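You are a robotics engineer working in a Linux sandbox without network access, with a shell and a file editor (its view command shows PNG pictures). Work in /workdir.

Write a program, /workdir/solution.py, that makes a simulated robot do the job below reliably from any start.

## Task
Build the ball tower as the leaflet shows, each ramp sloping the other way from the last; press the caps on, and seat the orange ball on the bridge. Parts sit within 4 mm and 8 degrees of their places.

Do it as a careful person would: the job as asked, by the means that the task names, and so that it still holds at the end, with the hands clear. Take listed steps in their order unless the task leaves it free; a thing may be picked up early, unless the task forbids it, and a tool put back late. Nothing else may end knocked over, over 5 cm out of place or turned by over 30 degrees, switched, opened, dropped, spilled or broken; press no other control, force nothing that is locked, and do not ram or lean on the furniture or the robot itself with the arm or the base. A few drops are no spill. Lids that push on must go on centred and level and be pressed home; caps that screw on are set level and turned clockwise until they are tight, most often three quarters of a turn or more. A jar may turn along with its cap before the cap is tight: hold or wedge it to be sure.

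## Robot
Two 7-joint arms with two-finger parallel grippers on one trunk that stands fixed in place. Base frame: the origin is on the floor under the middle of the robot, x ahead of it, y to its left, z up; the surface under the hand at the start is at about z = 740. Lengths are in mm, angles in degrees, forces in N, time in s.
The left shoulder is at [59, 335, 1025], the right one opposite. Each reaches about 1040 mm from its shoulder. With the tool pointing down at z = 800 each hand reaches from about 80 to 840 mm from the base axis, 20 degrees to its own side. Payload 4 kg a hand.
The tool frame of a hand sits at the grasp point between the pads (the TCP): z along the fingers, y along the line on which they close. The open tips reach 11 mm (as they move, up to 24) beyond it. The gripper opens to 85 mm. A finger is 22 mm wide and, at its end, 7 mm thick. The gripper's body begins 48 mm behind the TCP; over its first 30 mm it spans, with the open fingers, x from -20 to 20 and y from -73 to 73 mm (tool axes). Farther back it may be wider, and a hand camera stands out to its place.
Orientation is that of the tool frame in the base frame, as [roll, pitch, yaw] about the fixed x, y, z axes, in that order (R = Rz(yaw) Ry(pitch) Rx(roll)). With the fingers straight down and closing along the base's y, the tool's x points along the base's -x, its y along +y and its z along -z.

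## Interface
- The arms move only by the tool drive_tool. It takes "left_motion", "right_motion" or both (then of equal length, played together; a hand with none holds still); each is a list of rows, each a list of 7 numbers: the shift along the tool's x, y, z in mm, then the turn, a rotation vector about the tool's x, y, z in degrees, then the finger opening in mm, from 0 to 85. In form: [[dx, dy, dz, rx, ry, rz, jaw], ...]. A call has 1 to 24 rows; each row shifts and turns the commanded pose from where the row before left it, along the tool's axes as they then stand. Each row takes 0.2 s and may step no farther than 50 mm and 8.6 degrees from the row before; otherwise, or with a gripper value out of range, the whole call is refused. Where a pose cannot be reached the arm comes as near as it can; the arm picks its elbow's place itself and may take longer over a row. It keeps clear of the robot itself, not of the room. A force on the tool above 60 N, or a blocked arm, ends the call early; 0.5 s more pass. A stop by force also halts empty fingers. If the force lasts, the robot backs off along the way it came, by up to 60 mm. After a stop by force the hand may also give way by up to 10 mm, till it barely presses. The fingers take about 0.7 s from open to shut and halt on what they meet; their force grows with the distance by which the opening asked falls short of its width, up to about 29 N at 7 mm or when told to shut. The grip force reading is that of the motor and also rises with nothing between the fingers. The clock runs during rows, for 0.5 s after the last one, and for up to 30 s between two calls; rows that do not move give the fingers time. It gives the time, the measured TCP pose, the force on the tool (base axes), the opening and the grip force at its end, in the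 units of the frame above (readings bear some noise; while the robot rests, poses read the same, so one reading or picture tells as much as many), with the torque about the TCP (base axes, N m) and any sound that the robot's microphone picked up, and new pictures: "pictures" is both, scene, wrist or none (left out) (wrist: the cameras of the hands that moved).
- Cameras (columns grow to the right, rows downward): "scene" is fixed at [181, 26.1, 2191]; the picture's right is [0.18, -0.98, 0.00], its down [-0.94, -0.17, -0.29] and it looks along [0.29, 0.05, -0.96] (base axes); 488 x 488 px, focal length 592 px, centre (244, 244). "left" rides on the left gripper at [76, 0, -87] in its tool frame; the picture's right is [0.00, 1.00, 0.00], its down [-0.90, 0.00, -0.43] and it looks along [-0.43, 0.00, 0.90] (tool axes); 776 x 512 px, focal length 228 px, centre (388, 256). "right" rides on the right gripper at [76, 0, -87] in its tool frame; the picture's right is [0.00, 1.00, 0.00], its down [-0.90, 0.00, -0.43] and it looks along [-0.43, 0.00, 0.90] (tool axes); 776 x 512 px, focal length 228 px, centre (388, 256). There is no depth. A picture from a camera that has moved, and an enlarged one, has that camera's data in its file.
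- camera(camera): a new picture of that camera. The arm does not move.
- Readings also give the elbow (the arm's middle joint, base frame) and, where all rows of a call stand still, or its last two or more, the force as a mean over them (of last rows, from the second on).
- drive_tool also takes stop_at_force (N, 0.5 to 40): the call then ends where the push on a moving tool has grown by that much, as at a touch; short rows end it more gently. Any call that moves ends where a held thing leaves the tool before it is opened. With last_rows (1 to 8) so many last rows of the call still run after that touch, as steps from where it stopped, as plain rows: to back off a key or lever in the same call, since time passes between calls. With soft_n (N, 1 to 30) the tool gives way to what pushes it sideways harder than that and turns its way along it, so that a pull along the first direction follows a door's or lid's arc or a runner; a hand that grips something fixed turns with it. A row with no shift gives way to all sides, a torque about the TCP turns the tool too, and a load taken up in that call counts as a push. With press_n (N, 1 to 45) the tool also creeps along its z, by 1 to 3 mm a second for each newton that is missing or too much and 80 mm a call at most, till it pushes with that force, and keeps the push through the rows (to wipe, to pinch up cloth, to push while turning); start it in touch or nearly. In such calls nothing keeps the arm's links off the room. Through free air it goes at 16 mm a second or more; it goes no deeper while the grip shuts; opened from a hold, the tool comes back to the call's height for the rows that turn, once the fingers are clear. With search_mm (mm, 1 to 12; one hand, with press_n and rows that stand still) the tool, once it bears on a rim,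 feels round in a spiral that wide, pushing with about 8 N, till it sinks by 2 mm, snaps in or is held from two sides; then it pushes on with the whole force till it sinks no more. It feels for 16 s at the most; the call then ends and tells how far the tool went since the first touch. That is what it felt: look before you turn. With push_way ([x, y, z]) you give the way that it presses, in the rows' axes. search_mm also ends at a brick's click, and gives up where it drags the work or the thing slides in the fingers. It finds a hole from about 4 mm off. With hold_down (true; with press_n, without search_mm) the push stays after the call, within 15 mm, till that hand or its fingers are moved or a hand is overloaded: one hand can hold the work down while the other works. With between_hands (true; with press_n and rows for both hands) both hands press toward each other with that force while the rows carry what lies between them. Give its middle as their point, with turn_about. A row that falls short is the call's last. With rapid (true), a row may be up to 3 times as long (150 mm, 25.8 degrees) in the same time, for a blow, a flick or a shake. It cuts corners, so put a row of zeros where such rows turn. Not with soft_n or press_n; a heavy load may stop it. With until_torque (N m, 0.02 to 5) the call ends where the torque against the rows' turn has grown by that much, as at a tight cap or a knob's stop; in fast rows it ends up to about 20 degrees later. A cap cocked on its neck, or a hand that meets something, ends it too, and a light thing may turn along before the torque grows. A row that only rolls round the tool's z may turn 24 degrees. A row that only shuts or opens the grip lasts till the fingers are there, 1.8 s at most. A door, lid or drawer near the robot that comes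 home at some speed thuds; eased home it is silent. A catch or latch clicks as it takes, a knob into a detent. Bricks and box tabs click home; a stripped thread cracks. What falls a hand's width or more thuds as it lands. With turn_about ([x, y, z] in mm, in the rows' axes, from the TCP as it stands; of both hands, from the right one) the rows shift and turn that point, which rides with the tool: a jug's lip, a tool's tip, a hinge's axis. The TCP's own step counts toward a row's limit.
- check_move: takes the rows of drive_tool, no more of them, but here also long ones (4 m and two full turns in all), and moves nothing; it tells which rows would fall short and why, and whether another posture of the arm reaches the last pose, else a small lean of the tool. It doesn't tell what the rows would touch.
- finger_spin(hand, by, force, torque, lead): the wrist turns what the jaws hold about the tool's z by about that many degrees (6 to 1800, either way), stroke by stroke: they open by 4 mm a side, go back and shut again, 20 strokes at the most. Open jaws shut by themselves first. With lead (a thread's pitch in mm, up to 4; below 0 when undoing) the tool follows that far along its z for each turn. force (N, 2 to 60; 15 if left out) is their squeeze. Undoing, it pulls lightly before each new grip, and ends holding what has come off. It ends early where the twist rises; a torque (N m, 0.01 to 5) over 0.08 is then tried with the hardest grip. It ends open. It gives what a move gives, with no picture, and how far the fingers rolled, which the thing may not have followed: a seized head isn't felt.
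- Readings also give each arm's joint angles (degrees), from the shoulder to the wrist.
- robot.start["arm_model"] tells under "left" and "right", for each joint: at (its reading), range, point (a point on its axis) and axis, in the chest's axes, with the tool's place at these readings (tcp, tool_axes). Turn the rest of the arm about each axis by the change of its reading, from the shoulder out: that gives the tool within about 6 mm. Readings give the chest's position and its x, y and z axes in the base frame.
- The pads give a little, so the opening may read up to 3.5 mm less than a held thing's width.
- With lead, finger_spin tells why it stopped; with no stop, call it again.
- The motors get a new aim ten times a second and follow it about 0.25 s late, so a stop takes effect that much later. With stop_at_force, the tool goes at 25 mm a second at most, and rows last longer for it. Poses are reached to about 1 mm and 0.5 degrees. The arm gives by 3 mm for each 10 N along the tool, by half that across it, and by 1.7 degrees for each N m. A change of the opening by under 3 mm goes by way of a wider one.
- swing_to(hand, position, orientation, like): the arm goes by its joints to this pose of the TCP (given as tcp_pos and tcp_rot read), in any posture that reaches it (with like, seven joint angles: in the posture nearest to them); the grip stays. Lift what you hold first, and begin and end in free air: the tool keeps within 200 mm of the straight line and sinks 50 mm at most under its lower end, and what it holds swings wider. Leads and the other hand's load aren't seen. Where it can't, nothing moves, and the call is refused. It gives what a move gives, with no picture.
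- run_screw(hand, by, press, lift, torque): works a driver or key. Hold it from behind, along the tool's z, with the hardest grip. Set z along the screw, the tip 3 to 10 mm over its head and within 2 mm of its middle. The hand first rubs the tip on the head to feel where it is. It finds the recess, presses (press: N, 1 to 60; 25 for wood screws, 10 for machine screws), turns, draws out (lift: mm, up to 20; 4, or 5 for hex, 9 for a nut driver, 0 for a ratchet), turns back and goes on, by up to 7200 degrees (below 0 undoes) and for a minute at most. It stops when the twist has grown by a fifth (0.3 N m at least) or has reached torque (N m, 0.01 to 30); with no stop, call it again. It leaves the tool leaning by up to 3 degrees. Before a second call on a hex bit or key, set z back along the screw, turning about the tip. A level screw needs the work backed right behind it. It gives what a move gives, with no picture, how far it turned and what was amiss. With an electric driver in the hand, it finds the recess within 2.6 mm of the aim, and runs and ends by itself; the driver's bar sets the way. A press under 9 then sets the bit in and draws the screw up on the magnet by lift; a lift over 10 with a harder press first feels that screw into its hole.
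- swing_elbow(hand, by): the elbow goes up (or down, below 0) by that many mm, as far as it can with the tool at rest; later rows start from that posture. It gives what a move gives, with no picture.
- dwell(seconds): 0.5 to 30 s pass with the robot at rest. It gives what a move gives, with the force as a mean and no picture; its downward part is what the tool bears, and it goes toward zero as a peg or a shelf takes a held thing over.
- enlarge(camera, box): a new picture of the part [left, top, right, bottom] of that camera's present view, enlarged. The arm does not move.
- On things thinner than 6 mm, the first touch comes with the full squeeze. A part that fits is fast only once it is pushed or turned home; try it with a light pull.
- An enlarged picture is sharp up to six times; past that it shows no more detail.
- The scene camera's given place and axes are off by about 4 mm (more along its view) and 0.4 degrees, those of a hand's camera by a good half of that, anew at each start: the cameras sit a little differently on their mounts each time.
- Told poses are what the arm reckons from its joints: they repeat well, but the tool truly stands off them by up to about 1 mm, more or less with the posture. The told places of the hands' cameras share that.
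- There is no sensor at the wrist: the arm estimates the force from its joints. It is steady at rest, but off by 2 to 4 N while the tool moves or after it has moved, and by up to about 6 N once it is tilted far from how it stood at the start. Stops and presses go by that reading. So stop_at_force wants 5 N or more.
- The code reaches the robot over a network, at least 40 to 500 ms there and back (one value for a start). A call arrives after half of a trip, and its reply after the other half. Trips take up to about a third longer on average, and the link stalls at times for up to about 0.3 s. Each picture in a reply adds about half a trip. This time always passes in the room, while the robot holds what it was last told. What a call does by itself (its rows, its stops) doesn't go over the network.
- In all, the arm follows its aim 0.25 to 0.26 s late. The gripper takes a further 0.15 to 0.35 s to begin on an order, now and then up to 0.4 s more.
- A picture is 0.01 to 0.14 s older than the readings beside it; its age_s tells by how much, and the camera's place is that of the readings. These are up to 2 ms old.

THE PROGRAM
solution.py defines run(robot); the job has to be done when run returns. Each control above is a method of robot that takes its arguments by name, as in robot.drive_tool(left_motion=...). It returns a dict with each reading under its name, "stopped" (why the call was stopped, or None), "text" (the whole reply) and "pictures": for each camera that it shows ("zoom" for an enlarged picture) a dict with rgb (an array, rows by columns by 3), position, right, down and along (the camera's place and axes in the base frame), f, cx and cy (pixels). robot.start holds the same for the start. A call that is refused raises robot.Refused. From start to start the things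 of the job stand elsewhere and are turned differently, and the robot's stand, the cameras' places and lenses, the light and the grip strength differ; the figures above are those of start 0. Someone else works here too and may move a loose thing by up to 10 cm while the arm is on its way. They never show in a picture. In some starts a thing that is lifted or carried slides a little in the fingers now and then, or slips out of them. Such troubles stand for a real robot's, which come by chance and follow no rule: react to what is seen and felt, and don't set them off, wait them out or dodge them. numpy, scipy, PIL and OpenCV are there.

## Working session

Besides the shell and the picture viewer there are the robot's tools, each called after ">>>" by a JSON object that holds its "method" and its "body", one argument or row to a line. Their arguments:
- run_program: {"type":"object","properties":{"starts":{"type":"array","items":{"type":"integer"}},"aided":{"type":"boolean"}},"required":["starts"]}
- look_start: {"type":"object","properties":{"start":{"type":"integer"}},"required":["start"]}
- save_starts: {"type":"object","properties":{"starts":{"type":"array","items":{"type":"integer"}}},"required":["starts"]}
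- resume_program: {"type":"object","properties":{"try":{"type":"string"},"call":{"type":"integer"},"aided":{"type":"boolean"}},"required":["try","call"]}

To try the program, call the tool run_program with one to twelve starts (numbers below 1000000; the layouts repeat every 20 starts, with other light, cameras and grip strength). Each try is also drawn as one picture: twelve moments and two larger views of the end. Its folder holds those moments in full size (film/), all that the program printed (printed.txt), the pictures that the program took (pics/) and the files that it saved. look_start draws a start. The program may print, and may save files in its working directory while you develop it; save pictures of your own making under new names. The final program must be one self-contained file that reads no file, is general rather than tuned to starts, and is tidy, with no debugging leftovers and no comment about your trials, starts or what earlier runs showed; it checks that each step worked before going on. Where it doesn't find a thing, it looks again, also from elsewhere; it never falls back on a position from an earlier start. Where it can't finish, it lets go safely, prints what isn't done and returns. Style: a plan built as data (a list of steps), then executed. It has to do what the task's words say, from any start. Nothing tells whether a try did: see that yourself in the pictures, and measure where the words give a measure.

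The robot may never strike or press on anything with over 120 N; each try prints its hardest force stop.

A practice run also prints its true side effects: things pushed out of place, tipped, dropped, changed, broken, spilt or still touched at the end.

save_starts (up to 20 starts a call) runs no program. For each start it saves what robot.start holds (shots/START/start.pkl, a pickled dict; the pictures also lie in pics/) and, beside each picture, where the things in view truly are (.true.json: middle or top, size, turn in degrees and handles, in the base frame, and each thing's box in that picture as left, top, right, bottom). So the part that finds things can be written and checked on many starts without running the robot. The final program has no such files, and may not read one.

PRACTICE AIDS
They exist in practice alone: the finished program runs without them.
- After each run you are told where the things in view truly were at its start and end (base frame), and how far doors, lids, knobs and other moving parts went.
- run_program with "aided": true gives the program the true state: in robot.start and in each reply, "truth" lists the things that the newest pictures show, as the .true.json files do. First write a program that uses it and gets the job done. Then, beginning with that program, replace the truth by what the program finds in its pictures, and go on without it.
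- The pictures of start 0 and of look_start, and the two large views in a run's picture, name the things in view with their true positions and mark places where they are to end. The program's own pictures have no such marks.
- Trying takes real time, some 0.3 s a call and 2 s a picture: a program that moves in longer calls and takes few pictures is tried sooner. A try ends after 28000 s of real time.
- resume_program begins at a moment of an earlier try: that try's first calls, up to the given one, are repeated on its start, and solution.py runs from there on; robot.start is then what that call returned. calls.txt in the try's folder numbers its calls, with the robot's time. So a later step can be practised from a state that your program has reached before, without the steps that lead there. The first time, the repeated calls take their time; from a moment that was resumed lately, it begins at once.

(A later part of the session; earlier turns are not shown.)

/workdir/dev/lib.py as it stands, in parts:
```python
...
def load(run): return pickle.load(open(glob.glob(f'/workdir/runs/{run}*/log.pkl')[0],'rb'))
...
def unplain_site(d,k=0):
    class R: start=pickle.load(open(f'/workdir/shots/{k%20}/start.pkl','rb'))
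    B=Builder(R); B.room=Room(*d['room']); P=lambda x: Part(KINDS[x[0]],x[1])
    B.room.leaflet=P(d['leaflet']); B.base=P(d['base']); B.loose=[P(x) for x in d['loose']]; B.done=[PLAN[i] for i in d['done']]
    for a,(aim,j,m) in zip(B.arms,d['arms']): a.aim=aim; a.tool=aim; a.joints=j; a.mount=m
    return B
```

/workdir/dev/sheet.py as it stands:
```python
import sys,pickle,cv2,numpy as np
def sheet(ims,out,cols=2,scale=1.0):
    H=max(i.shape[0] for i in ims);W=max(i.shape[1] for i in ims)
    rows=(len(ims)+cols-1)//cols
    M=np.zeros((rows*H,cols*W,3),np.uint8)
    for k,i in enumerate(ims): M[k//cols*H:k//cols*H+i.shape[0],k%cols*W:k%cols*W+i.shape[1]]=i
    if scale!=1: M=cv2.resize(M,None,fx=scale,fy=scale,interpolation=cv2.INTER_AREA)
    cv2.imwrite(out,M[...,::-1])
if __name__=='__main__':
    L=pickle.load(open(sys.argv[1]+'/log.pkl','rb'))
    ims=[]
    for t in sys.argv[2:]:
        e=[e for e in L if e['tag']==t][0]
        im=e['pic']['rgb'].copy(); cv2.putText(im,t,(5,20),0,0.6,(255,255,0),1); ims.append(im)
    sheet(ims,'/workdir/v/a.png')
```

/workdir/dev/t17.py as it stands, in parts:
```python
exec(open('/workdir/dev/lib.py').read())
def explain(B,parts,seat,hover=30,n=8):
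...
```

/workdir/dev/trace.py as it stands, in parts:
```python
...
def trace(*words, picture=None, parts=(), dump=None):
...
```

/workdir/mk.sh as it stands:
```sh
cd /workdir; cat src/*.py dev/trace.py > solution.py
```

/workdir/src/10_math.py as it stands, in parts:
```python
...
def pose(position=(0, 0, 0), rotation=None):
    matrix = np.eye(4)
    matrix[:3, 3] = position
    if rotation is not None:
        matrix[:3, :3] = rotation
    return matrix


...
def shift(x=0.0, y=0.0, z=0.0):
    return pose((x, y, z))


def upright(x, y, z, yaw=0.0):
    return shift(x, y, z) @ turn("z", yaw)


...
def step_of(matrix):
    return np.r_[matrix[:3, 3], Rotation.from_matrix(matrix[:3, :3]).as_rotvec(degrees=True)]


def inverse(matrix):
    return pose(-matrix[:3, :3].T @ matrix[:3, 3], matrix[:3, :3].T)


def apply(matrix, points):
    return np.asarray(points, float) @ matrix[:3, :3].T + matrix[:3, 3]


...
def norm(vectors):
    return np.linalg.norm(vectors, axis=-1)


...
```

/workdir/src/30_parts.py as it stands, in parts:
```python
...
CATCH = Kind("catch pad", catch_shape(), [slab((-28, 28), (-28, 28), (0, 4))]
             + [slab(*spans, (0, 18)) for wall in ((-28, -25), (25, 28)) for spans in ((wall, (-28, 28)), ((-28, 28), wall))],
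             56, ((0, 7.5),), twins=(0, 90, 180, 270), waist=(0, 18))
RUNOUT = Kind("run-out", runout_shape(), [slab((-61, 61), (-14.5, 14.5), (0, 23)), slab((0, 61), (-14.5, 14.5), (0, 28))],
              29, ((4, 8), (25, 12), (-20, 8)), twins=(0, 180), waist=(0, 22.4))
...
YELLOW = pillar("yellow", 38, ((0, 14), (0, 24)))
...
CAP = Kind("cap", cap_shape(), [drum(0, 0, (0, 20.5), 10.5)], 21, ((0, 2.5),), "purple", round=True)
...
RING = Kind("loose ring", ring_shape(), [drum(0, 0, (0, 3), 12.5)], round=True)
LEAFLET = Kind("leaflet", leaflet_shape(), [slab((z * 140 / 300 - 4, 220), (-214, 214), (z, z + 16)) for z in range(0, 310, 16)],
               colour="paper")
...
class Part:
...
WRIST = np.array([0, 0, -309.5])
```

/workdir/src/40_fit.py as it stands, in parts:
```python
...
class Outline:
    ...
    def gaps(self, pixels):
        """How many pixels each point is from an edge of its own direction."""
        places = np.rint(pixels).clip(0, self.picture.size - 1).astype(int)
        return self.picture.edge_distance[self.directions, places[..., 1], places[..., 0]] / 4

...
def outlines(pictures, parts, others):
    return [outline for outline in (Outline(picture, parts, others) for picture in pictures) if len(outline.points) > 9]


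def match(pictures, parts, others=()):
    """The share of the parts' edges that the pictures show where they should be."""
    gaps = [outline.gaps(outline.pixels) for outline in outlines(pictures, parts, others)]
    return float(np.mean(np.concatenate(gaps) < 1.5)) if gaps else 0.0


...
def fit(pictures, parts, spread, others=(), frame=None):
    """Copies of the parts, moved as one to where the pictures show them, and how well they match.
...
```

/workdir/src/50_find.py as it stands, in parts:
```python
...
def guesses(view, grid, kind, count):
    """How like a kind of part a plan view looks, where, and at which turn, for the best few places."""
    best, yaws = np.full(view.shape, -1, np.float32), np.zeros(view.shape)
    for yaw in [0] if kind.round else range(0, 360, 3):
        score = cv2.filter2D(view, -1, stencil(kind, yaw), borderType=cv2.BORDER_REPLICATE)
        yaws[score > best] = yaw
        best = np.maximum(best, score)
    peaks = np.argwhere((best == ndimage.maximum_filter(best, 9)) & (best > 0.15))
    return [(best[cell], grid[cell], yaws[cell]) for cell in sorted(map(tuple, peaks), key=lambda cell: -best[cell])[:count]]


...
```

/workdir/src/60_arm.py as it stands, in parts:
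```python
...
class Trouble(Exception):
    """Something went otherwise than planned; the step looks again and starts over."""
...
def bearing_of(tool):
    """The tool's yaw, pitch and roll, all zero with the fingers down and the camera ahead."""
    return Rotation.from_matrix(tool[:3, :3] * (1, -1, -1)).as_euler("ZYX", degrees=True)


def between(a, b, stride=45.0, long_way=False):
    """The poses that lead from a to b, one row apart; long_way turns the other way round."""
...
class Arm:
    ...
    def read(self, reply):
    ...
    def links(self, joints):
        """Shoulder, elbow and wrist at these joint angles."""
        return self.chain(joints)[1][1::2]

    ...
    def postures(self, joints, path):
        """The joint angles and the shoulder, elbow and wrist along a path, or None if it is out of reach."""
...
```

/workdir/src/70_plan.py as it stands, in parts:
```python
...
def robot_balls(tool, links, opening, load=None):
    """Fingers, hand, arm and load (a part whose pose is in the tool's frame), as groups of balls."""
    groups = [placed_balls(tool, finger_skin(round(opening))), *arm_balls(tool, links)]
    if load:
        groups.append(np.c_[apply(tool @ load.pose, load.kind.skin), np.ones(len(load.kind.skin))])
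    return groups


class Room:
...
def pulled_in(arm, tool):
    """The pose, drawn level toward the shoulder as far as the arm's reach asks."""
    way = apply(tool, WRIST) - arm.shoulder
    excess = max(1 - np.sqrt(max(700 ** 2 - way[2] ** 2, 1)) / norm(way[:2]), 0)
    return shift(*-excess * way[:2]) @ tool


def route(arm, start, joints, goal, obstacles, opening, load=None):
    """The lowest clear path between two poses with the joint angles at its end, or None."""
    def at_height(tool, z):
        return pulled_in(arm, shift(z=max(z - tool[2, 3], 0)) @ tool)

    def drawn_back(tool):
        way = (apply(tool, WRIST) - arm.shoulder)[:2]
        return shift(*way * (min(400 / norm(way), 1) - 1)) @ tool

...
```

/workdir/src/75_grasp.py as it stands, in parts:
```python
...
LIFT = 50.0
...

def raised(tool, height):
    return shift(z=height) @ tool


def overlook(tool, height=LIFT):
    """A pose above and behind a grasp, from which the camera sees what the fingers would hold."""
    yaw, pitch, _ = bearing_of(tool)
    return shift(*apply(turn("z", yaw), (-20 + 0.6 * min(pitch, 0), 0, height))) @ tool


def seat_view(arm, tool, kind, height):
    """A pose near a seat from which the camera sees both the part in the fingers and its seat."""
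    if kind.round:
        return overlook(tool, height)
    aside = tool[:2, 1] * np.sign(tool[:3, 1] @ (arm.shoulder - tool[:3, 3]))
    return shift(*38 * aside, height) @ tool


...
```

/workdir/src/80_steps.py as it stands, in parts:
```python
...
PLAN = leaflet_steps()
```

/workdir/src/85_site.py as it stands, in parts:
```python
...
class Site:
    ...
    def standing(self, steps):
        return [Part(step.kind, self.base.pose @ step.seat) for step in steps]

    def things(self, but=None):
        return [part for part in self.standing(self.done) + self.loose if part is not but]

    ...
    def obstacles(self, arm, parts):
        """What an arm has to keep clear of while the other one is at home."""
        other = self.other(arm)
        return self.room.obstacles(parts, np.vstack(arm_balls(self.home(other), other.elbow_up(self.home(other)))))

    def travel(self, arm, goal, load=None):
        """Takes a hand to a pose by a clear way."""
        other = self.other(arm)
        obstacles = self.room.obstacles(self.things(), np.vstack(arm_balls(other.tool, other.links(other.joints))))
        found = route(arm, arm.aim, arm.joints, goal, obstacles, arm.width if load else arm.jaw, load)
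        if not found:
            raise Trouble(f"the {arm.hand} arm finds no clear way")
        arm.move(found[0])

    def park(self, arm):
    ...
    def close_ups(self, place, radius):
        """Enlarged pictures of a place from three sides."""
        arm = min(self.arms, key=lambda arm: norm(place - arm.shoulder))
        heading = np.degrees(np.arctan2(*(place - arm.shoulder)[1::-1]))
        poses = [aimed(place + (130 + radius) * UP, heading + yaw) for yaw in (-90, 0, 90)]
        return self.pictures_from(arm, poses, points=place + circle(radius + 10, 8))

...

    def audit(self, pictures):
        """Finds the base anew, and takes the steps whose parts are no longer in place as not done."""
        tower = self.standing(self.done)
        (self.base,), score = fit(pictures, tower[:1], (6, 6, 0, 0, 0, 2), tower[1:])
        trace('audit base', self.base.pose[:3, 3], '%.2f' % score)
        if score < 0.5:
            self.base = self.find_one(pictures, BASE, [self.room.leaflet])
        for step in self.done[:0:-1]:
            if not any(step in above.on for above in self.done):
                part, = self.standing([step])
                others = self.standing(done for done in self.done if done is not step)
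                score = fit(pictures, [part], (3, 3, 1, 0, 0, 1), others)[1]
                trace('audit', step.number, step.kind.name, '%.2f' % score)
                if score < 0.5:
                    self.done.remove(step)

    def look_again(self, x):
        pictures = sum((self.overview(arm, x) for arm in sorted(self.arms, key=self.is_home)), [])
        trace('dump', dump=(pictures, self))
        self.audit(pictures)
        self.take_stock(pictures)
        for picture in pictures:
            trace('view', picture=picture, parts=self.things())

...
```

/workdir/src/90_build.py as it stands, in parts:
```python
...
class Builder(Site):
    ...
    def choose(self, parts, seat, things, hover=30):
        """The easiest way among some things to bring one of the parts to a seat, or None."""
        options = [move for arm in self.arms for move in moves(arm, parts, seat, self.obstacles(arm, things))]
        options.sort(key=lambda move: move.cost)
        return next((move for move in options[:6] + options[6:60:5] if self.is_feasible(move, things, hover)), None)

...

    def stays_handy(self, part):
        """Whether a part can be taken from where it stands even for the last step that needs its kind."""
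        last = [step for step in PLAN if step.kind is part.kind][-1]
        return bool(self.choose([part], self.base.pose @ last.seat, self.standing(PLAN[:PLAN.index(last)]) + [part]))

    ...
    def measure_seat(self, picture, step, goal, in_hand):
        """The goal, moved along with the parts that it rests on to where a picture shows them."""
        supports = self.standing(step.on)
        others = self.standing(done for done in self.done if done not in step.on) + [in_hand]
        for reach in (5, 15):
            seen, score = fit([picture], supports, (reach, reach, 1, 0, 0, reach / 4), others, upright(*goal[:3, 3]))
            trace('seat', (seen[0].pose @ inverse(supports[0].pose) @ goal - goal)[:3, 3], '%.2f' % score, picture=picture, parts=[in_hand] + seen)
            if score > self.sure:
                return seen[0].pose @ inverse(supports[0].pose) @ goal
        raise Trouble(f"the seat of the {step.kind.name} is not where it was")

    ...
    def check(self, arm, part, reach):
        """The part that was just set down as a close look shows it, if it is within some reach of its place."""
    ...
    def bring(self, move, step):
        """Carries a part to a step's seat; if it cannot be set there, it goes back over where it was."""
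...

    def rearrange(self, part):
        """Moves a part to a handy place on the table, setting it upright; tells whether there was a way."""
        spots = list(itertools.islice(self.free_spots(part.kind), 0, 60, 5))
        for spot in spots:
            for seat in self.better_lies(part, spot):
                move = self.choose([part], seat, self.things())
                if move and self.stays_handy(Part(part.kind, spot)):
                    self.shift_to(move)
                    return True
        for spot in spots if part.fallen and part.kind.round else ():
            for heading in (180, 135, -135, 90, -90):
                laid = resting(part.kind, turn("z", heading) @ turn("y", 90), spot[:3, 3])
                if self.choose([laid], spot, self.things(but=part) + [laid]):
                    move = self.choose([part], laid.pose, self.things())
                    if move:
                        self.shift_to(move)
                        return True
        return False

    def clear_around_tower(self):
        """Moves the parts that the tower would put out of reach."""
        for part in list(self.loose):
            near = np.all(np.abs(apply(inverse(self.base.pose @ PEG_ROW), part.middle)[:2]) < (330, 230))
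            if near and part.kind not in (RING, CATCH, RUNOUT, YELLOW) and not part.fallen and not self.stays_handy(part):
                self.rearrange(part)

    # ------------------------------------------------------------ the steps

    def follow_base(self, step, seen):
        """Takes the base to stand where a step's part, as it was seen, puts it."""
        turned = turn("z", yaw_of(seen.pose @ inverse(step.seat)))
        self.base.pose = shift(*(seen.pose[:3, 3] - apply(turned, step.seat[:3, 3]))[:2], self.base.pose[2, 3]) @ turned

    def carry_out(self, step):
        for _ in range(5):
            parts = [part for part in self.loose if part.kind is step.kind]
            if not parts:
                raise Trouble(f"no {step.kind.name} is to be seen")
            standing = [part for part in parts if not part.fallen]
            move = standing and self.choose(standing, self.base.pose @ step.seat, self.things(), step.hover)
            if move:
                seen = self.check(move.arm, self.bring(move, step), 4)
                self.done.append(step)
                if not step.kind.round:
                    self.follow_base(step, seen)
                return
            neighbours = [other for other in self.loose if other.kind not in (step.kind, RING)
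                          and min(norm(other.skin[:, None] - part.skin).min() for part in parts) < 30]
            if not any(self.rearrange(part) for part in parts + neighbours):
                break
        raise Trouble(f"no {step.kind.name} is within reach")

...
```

View /workdir/v/a.png

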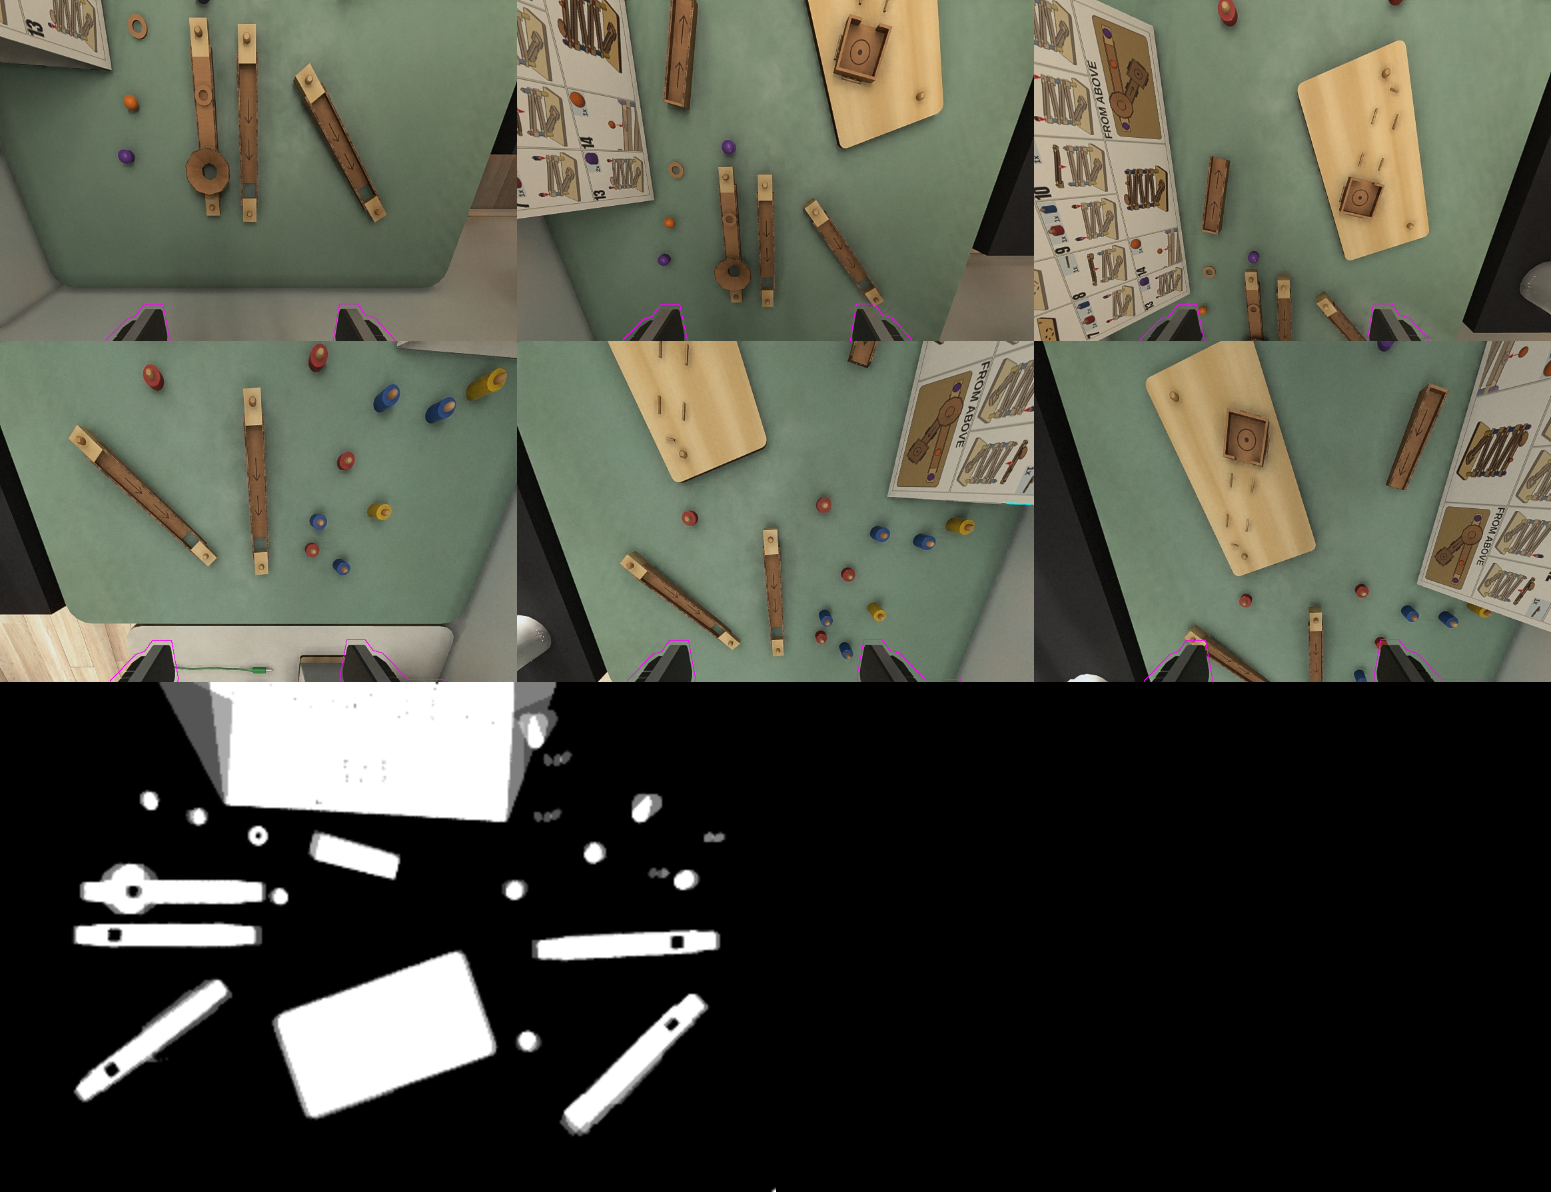

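```bash
cd /workdir && for d in runs/015*; do echo $d; grep STEP $d/trace.txt | sed -E 's/.*STEP ([0-9]+) (.).*cost ([0-9.]+).*/\1\2:\3/' | tr '\n' ' '; echo; done; grep -B12 -A40 "left the tool" runs/015_start142/trace.txt | grep -v "find \|view" | cut -c1-150 | head -60
```

```text
runs/015_start142
2c:2.4 2r:2.1 3y:0.2 3y:0.7 4r:1.1 5b:0.0 5r:0.3 6r:1.2 6r:1.5 7b:1.0 7r:0.5 8r:3.5 9b:0.1 9r:0.5 10r:1.2 11b:1.2 11r:0.6 12b:1.2 13c:3.4 13c:3.0 14b:1.4 
runs/015_start148
2c:4.0 2r:2.7 3y:0.1 3y:0.0 4r:0.2 5b:0.2 5r:0.6 6r:1.1 7b:0.1 7r:1.5 8r:1.3 9b:1.2 9r:3.4 10r:1.5 11b:0.3 11r:2.9 12b:1.5 13c:2.3 13c:1.7 14b:1.4 
runs/015_start150
0c:2.2 2c:2.3 2r:4.2 3y:1.3 3y:0.1 4r:0.5 5b:0.0 5r:0.8 6r:1.1 7b:0.1 7r:1.9 8r:1.6 9b:0.1 9r:0.8 10r:3.2 10r:3.6 11b:2.3 11r:2.5 12b:3.4 13c:1.4 13c:3.3 14b:3.2 
runs/015_start151
0c:1.6 0b:2.6 2c:2.0 2r:1.8 3y:1.8 3y:1.0 4r:1.4 5b:1.0 5r:0.9 6r:2.3 7b:1.1 7r:1.0 8r:1.8 9b:4.0 9r:2.0 10r:3.3 11b:2.5 11r:4.9 12b:3.1 13c:2.0 0c:6.4 13c:5.0 13c:5.0 13c:5.6 13c:5.7 
runs/015_start152
2c:2.1 
runs/015_start153
2c:2.7 2r:3.6 3y:0.0 3y:1.6 4r:1.1 5b:0.0 5r:0.5 6r:1.1 7b:0.0 7r:1.4 8r:1.6 9b:0.0 9r:4.1 10r:1.7 11b:0.1 11r:3.1 12b:1.8 13c:0.7 13c:3.9 14b:1.4 
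 338 c120 down False [ 0.1 -0.3  1.3 -0.2 -0.2  0.2] [ 1.6 -0.6  1.7] 22.7 
 344 c124 placed [ 0.7  0.2 -0.6 -0.3 -0.2  0. ] off 0.9 0.98 [p18]
 348 c124 STEP 5 red pillar left [634.   45.5] cost 0.3 [ 0. -0.  0.] [-2.4  0.  -0. ] 39.0 39.0 
 354 c126 pick red pillar [ 0.2  0.6 -0.1] match 0.96 [p19]
 360 c130 width 22.7 
 366 c133 held [-0.1  0.1  0.1  0.  -0.1 -0. ] 0.89 
 366 c133 seat [ 0.4  0.4 -0. ] 0.93 [p20]
 371 c134 down False [ 0.1 -0.3  0.8 -0.2  0.2 -0.1] [ 1.4 -1.3  1.6] 22.7 
 377 c138 placed [-0.3  0.6 -0.5 -0.  -0.3  0. ] off 0.8 0.96 [p21]
 378 c138 STEP 6 ramp right [ 512.5 -275.8] cost 1.2 [87.3 -0.   0. ] [-2.4  0.  -0. ] 45.0 45.0 
 385 c141 pick ramp [-0.5 -0.1  0.3] match 0.96 [p22]
 390 c145 width 28.8 
 393 c147   ! drive_tool stopped in row 1 (right hand): the held thing left the tool; the commanded  None 
 394 c149 TROUBLE the right arm stopped: stopped in row 1 (right hand): the held thing left the tool; the commanded pose is now the measured one 
 418 c165 dump 
 418 c165 audit base [449.5  59.  741. ] 0.88 
 418 c165 audit 5 red pillar 0.93 
 419 c165 audit 5 blue pillar 0.89 
 419 c165 audit 2 run-out 0.85 
 419 c165 audit 2 catch pad 0.91 
 424 c165 stock 14 8 
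 426 c165 STEP 6 ramp left [444.5 311.7] cost 1.5 [65.5 -0.   0. ] [-2.2  0.   0. ] 45.0 45.0 
 436 c167 pick ramp [-0.   0.4  0.8] match 0.95 [p29]
 442 c171 width 28.8 
 449 c174 held [-0.3  0.4 -0.5 -0.  -0.5 -0.1] 0.88 
 449 c174 seat [-0.3  0.6 -0.4] 0.94 [p30]
 454 c175 down False [-1.1 -0.2  0.7 -0.   0.5  0.2] [ 0.3 -0.7  2.6] 28.8 
 460 c179 placed [ 0.9 -0.1 -0.4 -0.4 -0.3 -0.4] off 1.8 0.92 [p31]
 465 c179 STEP 7 blue pillar left [ 333.2 -291.1] cost 1.0 [-45.   0.  -0.] [-47.5   0.   -0. ] 39.0 39.0 
 474 c181 pick blue pillar [-0.8 -0.4  0.3] match 0.98 [p32]
 480 c185 width 22.4 
 488 c188 held [ 0.1 -1.3 -0.3  0.1  0.3 -0. ] 0.78 
 488 c188 seat [ 0.3 -0.   0.2] 0.93 [p33]
 498 c189 down False [-0.   1.   1.5  0.  -0.3  0.2] [ 2.6 -1.2  1.7] 22.4 
```

```bash
cd /workdir && ls runs/015_start148 | grep -v "^p[0-9]"; python3 - <<'E'
import pickle
L=pickle.load(open('/workdir/runs/015_start148/truth.pkl','rb'))
t=[e for e in L if e[1]]
print(len(L),len(t)); print(t[-1][0],len(t[-1][1])); print(t[-1][1][:3])
names=set(x['name'] for e in t for x in e[1]); print(names)
E
cat dev/tr.py
```

```text
calls.txt
d042.pkl
d124.pkl
d298.pkl
film
film.png
pics
printed.txt
solution.py
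trace.txt
truth.pkl
336 336
336 16
[{'name': 'tower base', 'centre': [497.0, 48.0, 755.0], 'size': [290.0, 154.0, 30.0], 'yaw': 179.0, 'tilt': 0, 'foot_top_z': [740.0, 770.0]}, {'name': 'run-out', 'centre': [534.0, 27.0, 774.0], 'size': [122.0, 29.0, 28.0], 'yaw': -33.0, 'tilt': 0, 'foot_top_z': [760.0, 788.0]}, {'name': 'catch pad', 'centre': [459.0, 76.0, 769.0], 'size': [56.0, 56.0, 18.0], 'yaw': 147.0, 'tilt': 0, 'foot_top_z': [760.0, 778.0]}]
{'yellow pillar', 'tower base', 'run-out', 'tower ramp', 'catch pad', 'red pillar', 'blue pillar'}
import pickle,sys,glob
d=glob.glob(f'/workdir/runs/{sys.argv[1]}*')[0]
last=None
for c,T,*_ in pickle.load(open(d+'/truth.pkl','rb')):
    v=[(t['centre'],t['yaw'],t['tilt']) for t in T if t['name']==sys.argv[2]]
    if v and v!=last: print(c,v); last=v
```

```bash
cd /workdir && cat > dev/lean.py <<'E'
exec(open('/workdir/dev/lib.py').read())
for d in sorted(glob.glob(f'/workdir/runs/{sys.argv[1]}*')):
    L=[e for e in pickle.load(open(d+'/truth.pkl','rb')) if e[1]]
    b=[t for e in L for t in e[1] if t['name']=='tower base']
    pts=[];out=[]
    base=upright(*b[-1]['centre'][:2],740,b[-1]['yaw'])
    T=L[-1][1]
    for st in PLAN[1:]:
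        c=apply(base@st.seat,st.kind.middle)
        m=[t for t in T if st.kind.name in t['name'] and norm(np.array(t['centre'])-c)<8]
        if m: 
            e=apply(inverse(base),m[0]['centre'])-apply(inverse(base),c); out.append('%d%s(%.0f,%.0f,%.0f)'%(st.number,st.kind.name[0],*e))
    print(d[-12:],'base moved',np.array(b[-1]['centre'][:2])-b[0]['centre'][:2],b[-1]['yaw']-b[0]['yaw'],' '.join(out).replace('-0,','0,').replace('-0)','0)'))
E
python3 dev/lean.py 015; python3 dev/lean.py 014; grep -h "placed\|seat \|down " runs/015_start151/trace.txt | cut -c6-75 | sed -n '7,60p'
```

```text
015_start142 base moved [1. 0.] 0.0 2c(0,1,0) 2r(0,0,0) 3y(-1,1,0) 3y(-1,0,0) 4r(-1,1,0) 5b(-1,1,0) 5r(-1,0,0) 6r(-1,1,0) 7b(-1,0,-1) 8r(0,1,-1) 9b(0,2,-1) 9r(-1,0,-1) 10r(-1,1,-1) 11b(-1,0,-1) 11r(-1,2,-1)
015_start148 base moved [0. 0.] 0.0 2c(1,0,0) 2r(1,0,0) 3y(0,0,0) 3y(0,0,0) 4r(0,0,0) 5b(1,1,0) 5r(1,-1,0) 6r(1,0,0) 7b(1,-1,-1) 7r(1,1,-1) 8r(2,0,-1) 9b(2,1,-1) 10r(2,0,-1) 11b(2,-1,-1) 11r(2,1,-1)
015_start150 base moved [0. 0.] 1.0 2c(0,-1,0) 2r(1,1,0) 3y(1,1,0) 3y(1,-1,0) 4r(1,0,0) 5b(2,1,0) 6r(2,0,0) 7b(2,0,-1) 7r(2,1,-1) 8r(2,0,-1) 9b(3,1,-1) 9r(3,0,-1) 10r(3,0,-1) 11b(3,0,-1) 11r(3,0,-1)
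015_start151 base moved [1. 0.] 0.0 2c(1,-1,0) 2r(0,0,0) 3y(0,1,0) 3y(0,-1,0) 4r(0,0,0) 5b(-1,1,0) 5r(-1,-1,0) 6r(-1,0,0) 7b(-1,-1,-1) 7r(-1,1,-1) 8r(-2,0,-1) 9b(-2,1,-1) 9r(-2,-1,-1) 10r(-2,0,-1) 11b(-3,-1,-1)
015_start152 base moved [0. 0.] 0.0 2c(-1,0,0)
015_start153 base moved [0. 0.] 0.0 2c(-1,0,0) 2r(0,1,0) 3y(-1,1,0) 3y(0,0,0) 4r(0,0,0) 5b(-1,0,0) 6r(-2,0,0) 7b(-2,-1,-1) 7r(-2,1,-1) 8r(-2,0,-1) 9b(-3,1,-1) 9r(-3,0,-1) 10r(-3,0,-1) 11b(-3,-1,-1) 11r(-3,1,-1)
014_start140 base moved [1. 0.] 1.0 2c(0,1,0) 2r(0,0,0) 3y(0,1,0) 3y(0,0,0) 4r(0,0,0) 5b(0,1,0) 5r(0,0,0) 6r(0,1,0) 7b(0,0,-1) 7r(0,1,-1) 8r(0,0,-1) 9b(-1,1,-1) 10r(-1,1,-1) 11b(-1,1,-1) 11r(0,1,-1)
014_start141 base moved [0. 0.] 0.0 2c(0,0,0) 2r(-1,0,0) 3y(0,0,0) 3y(0,0,0) 4r(0,0,0) 5b(0,0,0) 5r(0,1,0) 6r(0,0,0) 7b(0,1,-1) 7r(0,-1,-1) 8r(0,0,-1) 9b(1,-1,-1) 10r(1,0,-1) 11b(1,1,-1) 11r(1,-1,-1)
014_start142 base moved [-8. -3.] 0.0 2c(0,0,0) 2r(2,0,0) 3y(1,1,0)
014_start147 base moved [0. 0.] 0.0 2c(0,0,0) 2r(0,0,0) 3y(1,1,0) 3y(0,0,0) 4r(0,0,0) 5b(1,1,0) 5r(0,0,0) 6r(1,1,0) 7b(1,0,-1) 7r(1,1,-1) 8r(1,1,-1) 9b(2,1,-1) 9r(1,0,-1) 10r(2,1,-1) 11b(3,0,-1)
014_start148 base moved [0. 0.] 0.0 2c(1,0,0) 2r(-1,-2,4) 3y(0,0,0) 3y(0,0,0) 4r(-1,0,0) 5b(-1,0,0) 5r(-1,0,0) 6r(-1,0,0) 7b(-1,0,-1) 7r(-1,0,-1) 8r(-1,0,-1) 9b(-1,0,-1) 10r(-1,0,-1) 11b(-1,1,-1) 11r(-1,0,-1)
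014_start149 base moved [0. 0.] 0.0 2c(0,0,0) 2r(0,-1,0) 3y(0,-1,0) 3y(0,0,0) 4r(-1,-1,0) 5b(-1,-2,0) 5r(-1,0,0) 6r(-2,-1,0) 7b(-2,1,-1) 7r(-2,-1,-1) 8r(-2,-1,-1) 9b(-1,-1,-1) 10r(-1,-1,-1) 11b(-1,0,-1) 11r(0,-2,-1)
c76 placed [ 0.2  0.3 -0.4  0.   0.1 -0. ] off 0.5 0.95 [p7]
c85 seat [ 0.   0.2 -0. ] 0.92 [p9]
c86 down False [ 0.   0.5  0.8  0.  -0.2  0.1] [-3.3  0.3  3.2] 28.8 
c90 placed [ 0.2 -0.4 -0.6 -0.   0.  -0.1] off 0.9 0.91 [p10]
c99 seat [-0.5  0.2  0.1] 0.90 [p12]
c100 down False [ 0.4 -0.1  0.9  0.1 -0.1  0.1] [-1.9  1.1  1.8] 22.8 
c104 placed [ 0.1  0.2 -1.8  0.3  0.3  0. ] off 1.8 0.98 [p13]
c114 seat [-0.8  0.5 -0.6] 0.94 [p15]
c115 down False [ 0.1  0.3 -0.5  0.1 -0.2 -0.1] [-0.5 -2.1  2.3] 22.8 
c119 placed [-0.3  0.  -0.9 -0.2  1.   0. ] off 0.9 0.98 [p16]
c129 seat [-0.5  0.3  0. ] 0.93 [p18]
c130 down False [ 0.5 -0.5  0.9  0.1  0.1  0.1] [-1.1  0.7  2.5] 28.8 
c134 placed [ 0.4  0.4 -0.7 -0.1  0.3 -0. ] off 1.5 0.95 [p19]
c143 seat [ 0.6 -0.3  0.1] 0.89 [p21]
c144 down False [-0.6  0.1  1.3  0.1 -0.  -0.1] [-0.6  0.8  0.1] 22.8 
c148 placed [ 0.1  0.4 -1.2  0.3 -0.2  0. ] off 1.2 1.00 [p22]
c157 seat [-0.6 -0.4  0.1] 0.93 [p24]
c158 down False [-0.   0.6  0.8  0.2  0.1  0.4] [-0.2 -0.8 -0.8] 22.8 
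c162 placed [-0.3 -0.  -0.7 -0.2 -0.3  0. ] off 0.8 0.95 [p25]
c171 seat [ 0.1 -0.4 -0.5] 0.94 [p27]
c172 down False [ 0.   0.4  0.2 -0.2 -0.  -0. ] [-1.7 -0.4  2.7] 28.8 
c176 placed [-0.  -0.4 -0.6 -0.2  0.1  0.1] off 0.9 0.96 [p28]
c186 seat [-0.7  0.4 -0.2] 0.94 [p30]
c187 down False [-0.5 -0.2  1.2  0.1 -0.  -0.2] [ 0.3 -2.8  2.7] 22.8 
c191 placed [ 0.   0.1 -1.7  0.   0.5  0. ] off 1.7 0.99 [p31]
c201 seat [ 0.2  0.3 -0.2] 0.91 [p33]
c202 down False [ 0.1  0.   0.8 -0.2  0.   0.1] [-1.1 -0.1 -0.6] 22.4 
c206 placed [ 0.1  0.1 -1.1  0.  -0.3  0. ] off 1.1 0.99 [p34]
c215 seat [-0.7  1.  -0.4] 0.94 [p36]
c216 down False [-0.7 -0.6  0.4  0.1  0.2  0.3] [-2.1 -0.2  0.3] 28.8 
c220 placed [-0.6  0.4 -0.5 -1.  -0.  -0.3] off 1.4 0.96 [p37]
c231 seat [0.6 0.3 0. ] 0.96 [p39]
c232 down False [-1.7 -0.9  0.2  0.1  0.   0.1] [ 1.5 -2.4  0.9] 22.8 
c236 placed [ 0.2  0.6 -1.5 -0.1 -0.   0. ] off 1.6 1.00 [p40]
c245 seat [-0.1  0.5 -0.3] 0.95 [p42]
c246 down False [-0.4 -0.5  0.7  0.1 -0.2 -0.4] [ 0.8 -0.6  1.7] 22.4 
c250 placed [-0.3  0.5 -1.5  0.2  0.   0. ] off 1.6 1.00 [p43]
c261 seat [ 0.   0.8 -0.4] 0.94 [p45]
c262 down False [-1.1 -0.1  0.5  0.1  0.2 -0.1] [ 0.7 -0.5  0.5] 28.8 
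c266 placed [-0.  -0.5 -0.6 -1.3 -0.2  0.1] off 1.7 0.98 [p46]
c276 seat [-1.   0.6 -0.1] 0.96 [p48]
c277 down False [-1.2 -0.2  0.5 -0.2  0.2 -0. ] [-0.4 -0.7  0.2] 22.8 
c281 placed [-0.1  0.4 -1.9  0.1 -0.2  0. ] off 1.9 1.00 [p49]
c290 seat [-0.5  1.   0. ] 0.96 [p51]
c291 down False [-0.4 -0.5  0.1  0.1  0.2 -0.2] [ 0.5 -1.8  0.1] 22.8 
c295 placed [ 0.4  0.2 -1.3 -0.   0.1  0. ] off 1.4 0.99 [p52]
c305 seat [-0.8  0.5 -0.5] 0.88 [p54]
c306 down False [0.7 0.5 0.6 0.2 0.1 0.1] [-2.5 -0.2  1.8] 28.8 
c310 placed [-0.5  0.1 -0.2 -0.1  0.2 -0.1] off 0.9 0.88 [p55]
c321 seat [ 0.5 -0.1 -0.3] 0.98 [p57]
c322 down False [ 0.  -0.5  0.1 -0.1 -0.  -0.2] [1.  0.2 2.3] 20.8 
c328 placed [-0.   0.5 -0.8  0.2 -0.   0. ] off 0.9 1.00 [p58]
```

```bash
cd /workdir && cat > dev/t18.py <<'E'
__name__='x'
exec(open('/workdir/dev/t17.py').read())
P,S=pickle.load(open('/workdir/runs/015_start151/d403.pkl','rb')); B=unplain_site(S,151)
print(B.room.far,B.room.right,B.room.left,B.room.leaflet.pose[:3,3])
cap=Part(CAP,upright(712,329,740)); B.loose=[p for p in B.loose if p.kind is not CAP]+[cap]; B.done=PLAN[:19]
seat=B.base.pose@PLAN[19].seat
explain(B,[cap],seat,n=10)
m=B.choose([cap],seat,B.things()); arm=m.arm
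start,end=cap.pose@m.grasp,m.goal@m.grasp
there=route(arm,arm.aim,arm.joints,overlook(start),B.obstacles(arm,B.things()),m.opening)
lifted=arm.postures(there[1],[raised(start,LIFT)])
ob=B.obstacles(arm,B.things(but=cap))
r=route(arm,raised(start,LIFT),lifted[-1][0],seat_view(arm,end,CAP,30),ob,21,Part(CAP,inverse(m.grasp)))
for t,(j,l) in zip(r[0],arm.postures(lifted[-1][0],r[0])): print(t[:3,3],bearing_of(t),j.round(),[ '%.0f'%ob.gaps(g).min() for g in robot_balls(t,l,21,Part(CAP,inverse(m.grasp)))])
E
python3 dev/t18.py; grep -n "" runs/015_start151/calls.txt | sed -n '404,416p' | cut -c1-250
```

```text
1048.0 -438.0 766.0 [821.25 173.51 740.14]
28 options
left 3.8 [710.31 335.31 769.46] [-75. -30.  -0.] [ 635.63   79.04 1017.84] [-76.26 -30.     0.  ] True True False False [-21.  59.  -7.  62. -27.  64. 105.]
left 4.2 [710.31 335.31 769.46] [-75. -30.  -0.] [ 637.33   79.23 1017.84] [-91.26 -30.     0.  ] True True False False [-21.  59.  -7.  62. -27.  64. 105.]
left 4.6 [710.31 335.31 769.46] [-75. -30.  -0.] [ 634.04   78.42 1017.84] [-61.26 -30.     0.  ] True True False False [-21.  59.  -7.  62. -27.  64. 105.]
left 4.7 [712.   335.53 769.46] [-90. -30.   0.] [ 635.63   79.04 1017.84] [-76.26 -30.     0.  ] True True False False [-19.  66.  -5.  44. -24.  80. 113.]
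left 4.8 [710.31 335.31 769.46] [-75. -30.  -0.] [ 631.6    76.09 1017.84] [-31.26 -30.     0.  ] True True False False [-21.  59.  -7.  62. -27.  64. 105.]
left 5.0 [712.   335.53 769.46] [-90. -30.   0.] [ 637.33   79.23 1017.84] [-91.26 -30.     0.  ] True True False False [-19.  66.  -5.  44. -24.  80. 113.]
left 5.2 [709.48 338.42 767.8 ] [-75. -45.  -0.] [ 634.87   82.16 1016.18] [-76.26 -45.     0.  ] True True False False [-31.  65. -15.  60. -34.  68. 115.]
left 5.3 [709.48 338.42 767.8 ] [-75. -45.  -0.] [ 632.5    81.24 1016.18] [-61.26 -45.     0.  ] True True False False [-31.  65. -15.  60. -34.  68. 115.]
left 5.5 [709.48 338.42 767.8 ] [-75. -45.  -0.] [ 637.4    82.44 1016.18] [-91.26 -45.     0.  ] True True False False [-31.  65. -15.  60. -34.  68. 115.]
left 5.5 [712.   335.53 769.46] [-90. -30.   0.] [ 634.04   78.42 1017.84] [-61.26 -30.     0.  ] True True False False [-19.  66.  -5.  44. -24.  80. 113.]
404:404 800.3 s drive_tool
405:405 804.5 s drive_tool
406:406 804.5 s enlarge
407:407 806.1 s drive_tool
408:408 808.7 s drive_tool
409:409 809.9 s drive_tool
410:410 810.8 s drive_tool
411:411 812.2 s drive_tool
412:412 813.2 s drive_tool
413:413 814.2 s drive_tool
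414:414 815.3 s drive_tool
415:415 816.5 s drive_tool
416:416 820.1 s drive_toolTraceback (most recent call last):
  File "/workdir/dev/t18.py", line 8, in <module>
    m=B.choose([cap],seat,B.things()); arm=m.arm
                                           ^^^^^
AttributeError: 'NoneType' object has no attribute 'arm'
```

```bash
cd /workdir && cat > dev/ed.py <<'E'
def sub(f,a,b):
    import glob
    f=glob.glob(f'/workdir/src/{f}*')[0]
    s=open(f).read(); assert s.count(a)==1,(f,a,s.count(a)); open(f,'w').write(s.replace(a,b))
def block(f,a,z,b):
    """replace from a up to (not including) z; z=None: to the end"""
    import glob
    f=glob.glob(f'/workdir/src/{f}*')[0]
    s=open(f).read(); assert s.count(a)==1,(f,a,s.count(a)); i=s.index(a); j=len(s) if z is None else s.index(z,i+1)
    open(f,'w').write(s[:i]+b+s[j:])
E
python3 - <<'E'
import sys; sys.path.insert(0,'/workdir/dev')
from ed import *
block('70','def route(',None,'''def drawn_back(arm, tool):
    way = (apply(tool, WRIST) - arm.shoulder)[:2]
    return shift(*way * (min(400 / norm(way), 1) - 1)) @ tool


def route(arm, start, joints, goal, obstacles, opening, load=None, room=18.0):
    """The lowest clear path between two poses with the joint angles at its end, or None."""
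    def gaps(tool, links=None):
        return obstacles.gaps(*robot_balls(tool, [apply(tool, WRIST)] * 3 if links is None else links, opening, load))

    def is_clear(tool, links=None):
        """Near the route's ends, as much room as they have will do."""
        wanted = [at_end - 1 + 0.1 * max(norm(tool[:3, 3] - end[:3, 3]) - 60, 0) for end, at_end in ends]
        return np.all(gaps(tool, links) >= np.minimum(*wanted).clip(max=room))

    def path_through(stops, long_way=False):
        legs = list(zip(stops, stops[1:]))
        turning = np.argmax([norm(a[:3, :3] - b[:3, :3]).sum() for a, b in legs])
        return [tool for index, (a, b) in enumerate(legs) if not np.allclose(a, b)
                for tool in between(a, b, long_way=long_way and index == turning) + [b]] or stops[-1:]

    def way_up(tool, z):
        """Straight up, or first back along the fingers or toward the shoulder where that is tight."""
        ways = [[tool, first, pulled_in(arm, raised(first, max(z - first[2, 3], 0)))]
                for first in (tool, tool @ shift(z=-100), drawn_back(arm, tool))]
        return next((way for way in ways if all(map(is_clear, path_through(way)))), ways[0])

    def choices():
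        yield [start, goal]
        for z in np.arange(min(max(start[2, 3], goal[2, 3]), 1180), 1190, 40):
            up, down = way_up(start, z), way_up(goal, z)[::-1]
            yield up + down
            yield up + [drawn_back(arm, up[-1]), drawn_back(arm, down[0])] + down

    ends = [(start, gaps(start, arm.links(joints))), (goal, gaps(goal))]
    for path in (path_through(stops, long_way) for stops in choices() for long_way in (False, True)):
        postures = arm.postures(joints, path)
        if postures and all(is_clear(tool, links) for tool, (_, links) in zip(path, postures)):
            return path, postures[-1][0]
    return None


''')
sub('75','''def raised(tool, height):
    return shift(z=height) @ tool


''','')
sub('10','''def upright(x''','''def raised(matrix, height):
    return shift(z=height) @ matrix


def upright(x''')
sub('85','''        found = route(arm, arm.aim, arm.joints, goal, obstacles, arm.width if load else arm.jaw, load)
        if not found:
            raise Trouble(f"the {arm.hand} arm finds no clear way")
        arm.move(found[0])
''','''        for room in (18, 8, 2):
            found = route(arm, arm.aim, arm.joints, goal, obstacles, arm.width if load else arm.jaw, load, room)
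            if found:
                return arm.move(found[0])
        raise Trouble(f"the {arm.hand} arm finds no clear way")
''')
sub('50',"for yaw in [0] if kind.round else range(0, 360, 3):","for yaw in [0] if kind.round else range(-30, 31, 3) if kind is LEAFLET else range(0, 360, 3):")
sub('40','''    gaps = [outline.gaps(outline.pixels) for outline in outlines(pictures, parts, others)]
    return float(np.mean(np.concatenate(gaps) < 1.5)) if gaps else 0.0
''','''    hits = [outline.gaps(outline.pixels) < 1.5 for outline in outlines(pictures, parts, others)]
    return sum(map(np.sum, hits)) / max(sum(map(len, hits)), 25)
''')
block('85','        for step in self.done[:0:-1]:','    def look_again','''        for step in self.done[:0:-1]:
            if not any(step in above.on for above in self.done) and not self.is_in_place(pictures, step, 0.7):
                part, = self.standing([step])
                if not self.is_in_place(self.close_ups(part.middle, part.kind.radius), step, 0.6):
                    self.done.remove(step)

''')
sub('85','''    def audit(self, pictures):''','''    def is_in_place(self, pictures, step, least):
        part, = self.standing([step])
        others = self.standing(done for done in self.done if done is not step)
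        (seen,), score = fit(pictures, [part], (4, 4, 2, 1, 1, 2 * (not step.kind.round)), others)
        trace('audit', step.number, step.kind.name, '%.2f' % score, step_of(inverse(part.pose) @ seen.pose))
        return score > least and norm(seen.skin - part.skin).max() < 4.5

    def audit(self, pictures):''')
block('90','    def stays_handy','    # ---','''    def effort(self, part):
        """The cost of taking a part from where it stands for the last step that needs its kind."""
        last = [step for step in PLAN if step.kind is part.kind][-1]
        move = self.choose([part], self.base.pose @ last.seat, self.standing(PLAN[:PLAN.index(last)]) + [part])
        return move.cost if move else np.inf

''')
sub('90','def rearrange(self, part):','def rearrange(self, part, limit=np.inf):')
sub('90','if move and self.stays_handy(Part(part.kind, spot)):','if move and self.effort(Part(part.kind, spot)) < limit:')
sub('90','''            if near and part.kind not in (RING, CATCH, RUNOUT, YELLOW) and not part.fallen and not self.stays_handy(part):
                self.rearrange(part)
''','''            if near and part.kind not in (RING, CATCH, RUNOUT, YELLOW) and not part.fallen:
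                effort = self.effort(part)
                trace('effort', part.kind.name, part.middle, effort)
                if effort > 5:
                    self.rearrange(part, effort - 1.5)
''')
block('90','    def follow_base','    def carry_out','')
sub('90','''                seen = self.check(move.arm, self.bring(move, step), 4)
                self.done.append(step)
                if not step.kind.round:
                    self.follow_base(step, seen)
''','''                self.check(move.arm, self.bring(move, step), 4)
                self.done.append(step)
''')
sub('90','''        """The goal, moved along with the parts that it rests on to where a picture shows them."""
''','''        """The goal, moved along with the parts that it rests on to where a picture shows them.

        It is drawn back a little, so that the play of the pegs does not add up to a leaning tower.
        """
''')
sub('90','''                return seen[0].pose @ inverse(supports[0].pose) @ goal
''','''                found = seen[0].pose @ inverse(supports[0].pose) @ goal
                lean = (found - goal)[:2, 3]
                return shift(*-lean * 0.8 / max(norm(lean), 1.2)) @ found
''')
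E
python3 dev/t18.py 2>&1 | cut -c1-170 | tail -32
```

```text
left 4.8 [710.31 335.31 769.46] [-75. -30.  -0.] [ 631.6    76.09 1017.84] [-31.26 -30.     0.  ] True True True True [-21.  59.  -7.  62. -27.  64. 105.]
left 5.0 [712.   335.53 769.46] [-90. -30.   0.] [ 637.33   79.23 1017.84] [-91.26 -30.     0.  ] True True True True [-19.  66.  -5.  44. -24.  80. 113.]
left 5.2 [709.48 338.42 767.8 ] [-75. -45.  -0.] [ 634.87   82.16 1016.18] [-76.26 -45.     0.  ] True True True True [-31.  65. -15.  60. -34.  68. 115.]
left 5.3 [709.48 338.42 767.8 ] [-75. -45.  -0.] [ 632.5    81.24 1016.18] [-61.26 -45.     0.  ] True True True True [-31.  65. -15.  60. -34.  68. 115.]
left 5.5 [709.48 338.42 767.8 ] [-75. -45.  -0.] [ 637.4    82.44 1016.18] [-91.26 -45.     0.  ] True True True True [-31.  65. -15.  60. -34.  68. 115.]
left 5.5 [712.   335.53 769.46] [-90. -30.   0.] [ 634.04   78.42 1017.84] [-61.26 -30.     0.  ] True True True True [-19.  66.  -5.  44. -24.  80. 113.]
[706.   351.41 848.33] [-75. -30.  -0.] [-19.  56.  -6.  61. -27.  66. 102.] ['22', '28', '30', '30']
[701.68 367.51 877.2 ] [-75. -30.  -0.] [-20.  54.  -6.  59. -27.  69. 102.] ['30', '30', '30', '30']
[697.37 383.61 906.07] [-75. -30.  -0.] [-21.  53.  -6.  57. -26.  74. 101.] ['30', '30', '30', '30']
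[697.37 383.61 906.07] [-75. -30.  -0.] [-21.  53.  -6.  57. -26.  74. 101.] ['30', '30', '30', '30']
[697.37 383.61 941.51] [-75. -30.  -0.] [-21.  51.  -6.  54. -26.  78.  99.] ['30', '30', '30', '30']
[697.37 383.61 976.95] [-75. -30.  -0.] [-21.  50.  -6.  50. -26.  82.  96.] ['30', '30', '30', '30']
[ 697.37  383.61 1012.4 ] [-75. -30.  -0.] [-21.  49.  -5.  45. -26.  88.  94.] ['30', '30', '30', '30']
[ 697.37  383.61 1047.84] [-75. -30.  -0.] [-20.  49.  -5.  38. -26.  93.  91.] ['30', '30', '30', '30']
[ 697.37  383.61 1047.84] [-75. -30.  -0.] [-20.  49.  -5.  38. -26.  93.  91.] ['30', '30', '30', '30']
[ 660.48  371.4  1047.84] [-75. -30.  -0.] [-21.  42.  -6.  53. -26.  87.  94.] ['30', '30', '30', '30']
[ 623.6   359.19 1047.84] [-75. -30.  -0.] [-22.  36.  -6.  64. -26.  82.  96.] ['30', '30', '30', '30']
[ 586.71  346.98 1047.84] [-75. -30.  -0.] [-23.  30.  -7.  74. -27.  79.  98.] ['30', '30', '30', '30']
[ 549.83  334.77 1047.84] [-75. -30.  -0.] [-24.  25.  -7.  82. -28.  76. 100.] ['30', '30', '30', '30']
[ 512.94  322.56 1047.84] [-75. -30.  -0.] [-25.  20.  -8.  90. -28.  74. 101.] ['30', '30', '30', '30']
[ 476.05  310.35 1047.84] [-75. -30.  -0.] [-26.  15.  -8.  97. -29.  72. 103.] ['30', '30', '30', '30']
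[ 476.05  310.35 1047.84] [-75. -30.  -0.] [-26.  15.  -8.  97. -29.  72. 103.] ['30', '30', '30', '30']
[ 479.5   266.1  1047.84] [-75.32 -30.     0.  ] [-21.  14. -10.  98. -30.  69.  98.] ['30', '30', '30', '30']
[ 482.94  221.85 1047.84] [-75.63 -30.     0.  ] [-16.  14. -12.  99. -29.  65.  92.] ['30', '30', '30', '30']
[ 486.38  177.6  1047.84] [-75.95 -30.     0.  ] [-11.  14. -14.  98. -29.  62.  86.] ['30', '30', '30', '30']
[ 489.82  133.35 1047.84] [-76.26 -30.     0.  ] [ -6.  15. -16.  97. -28.  59.  80.] ['30', '30', '30', '30']
[ 489.82  133.35 1047.84] [-76.26 -30.     0.  ] [ -6.  15. -16.  97. -28.  59.  80.] ['30', '30', '30', '30']
[ 524.02  129.   1047.84] [-76.26 -30.     0.  ] [ -4.  20. -15.  91. -26.  60.  78.] ['30', '30', '30', '30']
[ 558.22  124.65 1047.84] [-76.26 -30.     0.  ] [ -3.  24. -15.  84. -24.  62.  76.] ['30', '30', '30', '30']
[ 592.41  120.3  1047.84] [-76.26 -30.     0.  ] [ -2.  29. -14.  77. -23.  64.  75.] ['30', '30', '30', '30']
[ 626.61  115.95 1047.84] [-76.26 -30.     0.  ] [ -0.  33. -13.  69. -22.  67.  73.] ['30', '30', '30', '29']
[ 626.61  115.95 1047.84] [-76.26 -30.     0.  ] [ -0.  33. -13.  69. -22.  67.  73.] ['30', '30', '30', '29']
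```

```bash
cd /workdir && sh mk.sh
```

```text
(no output)
```

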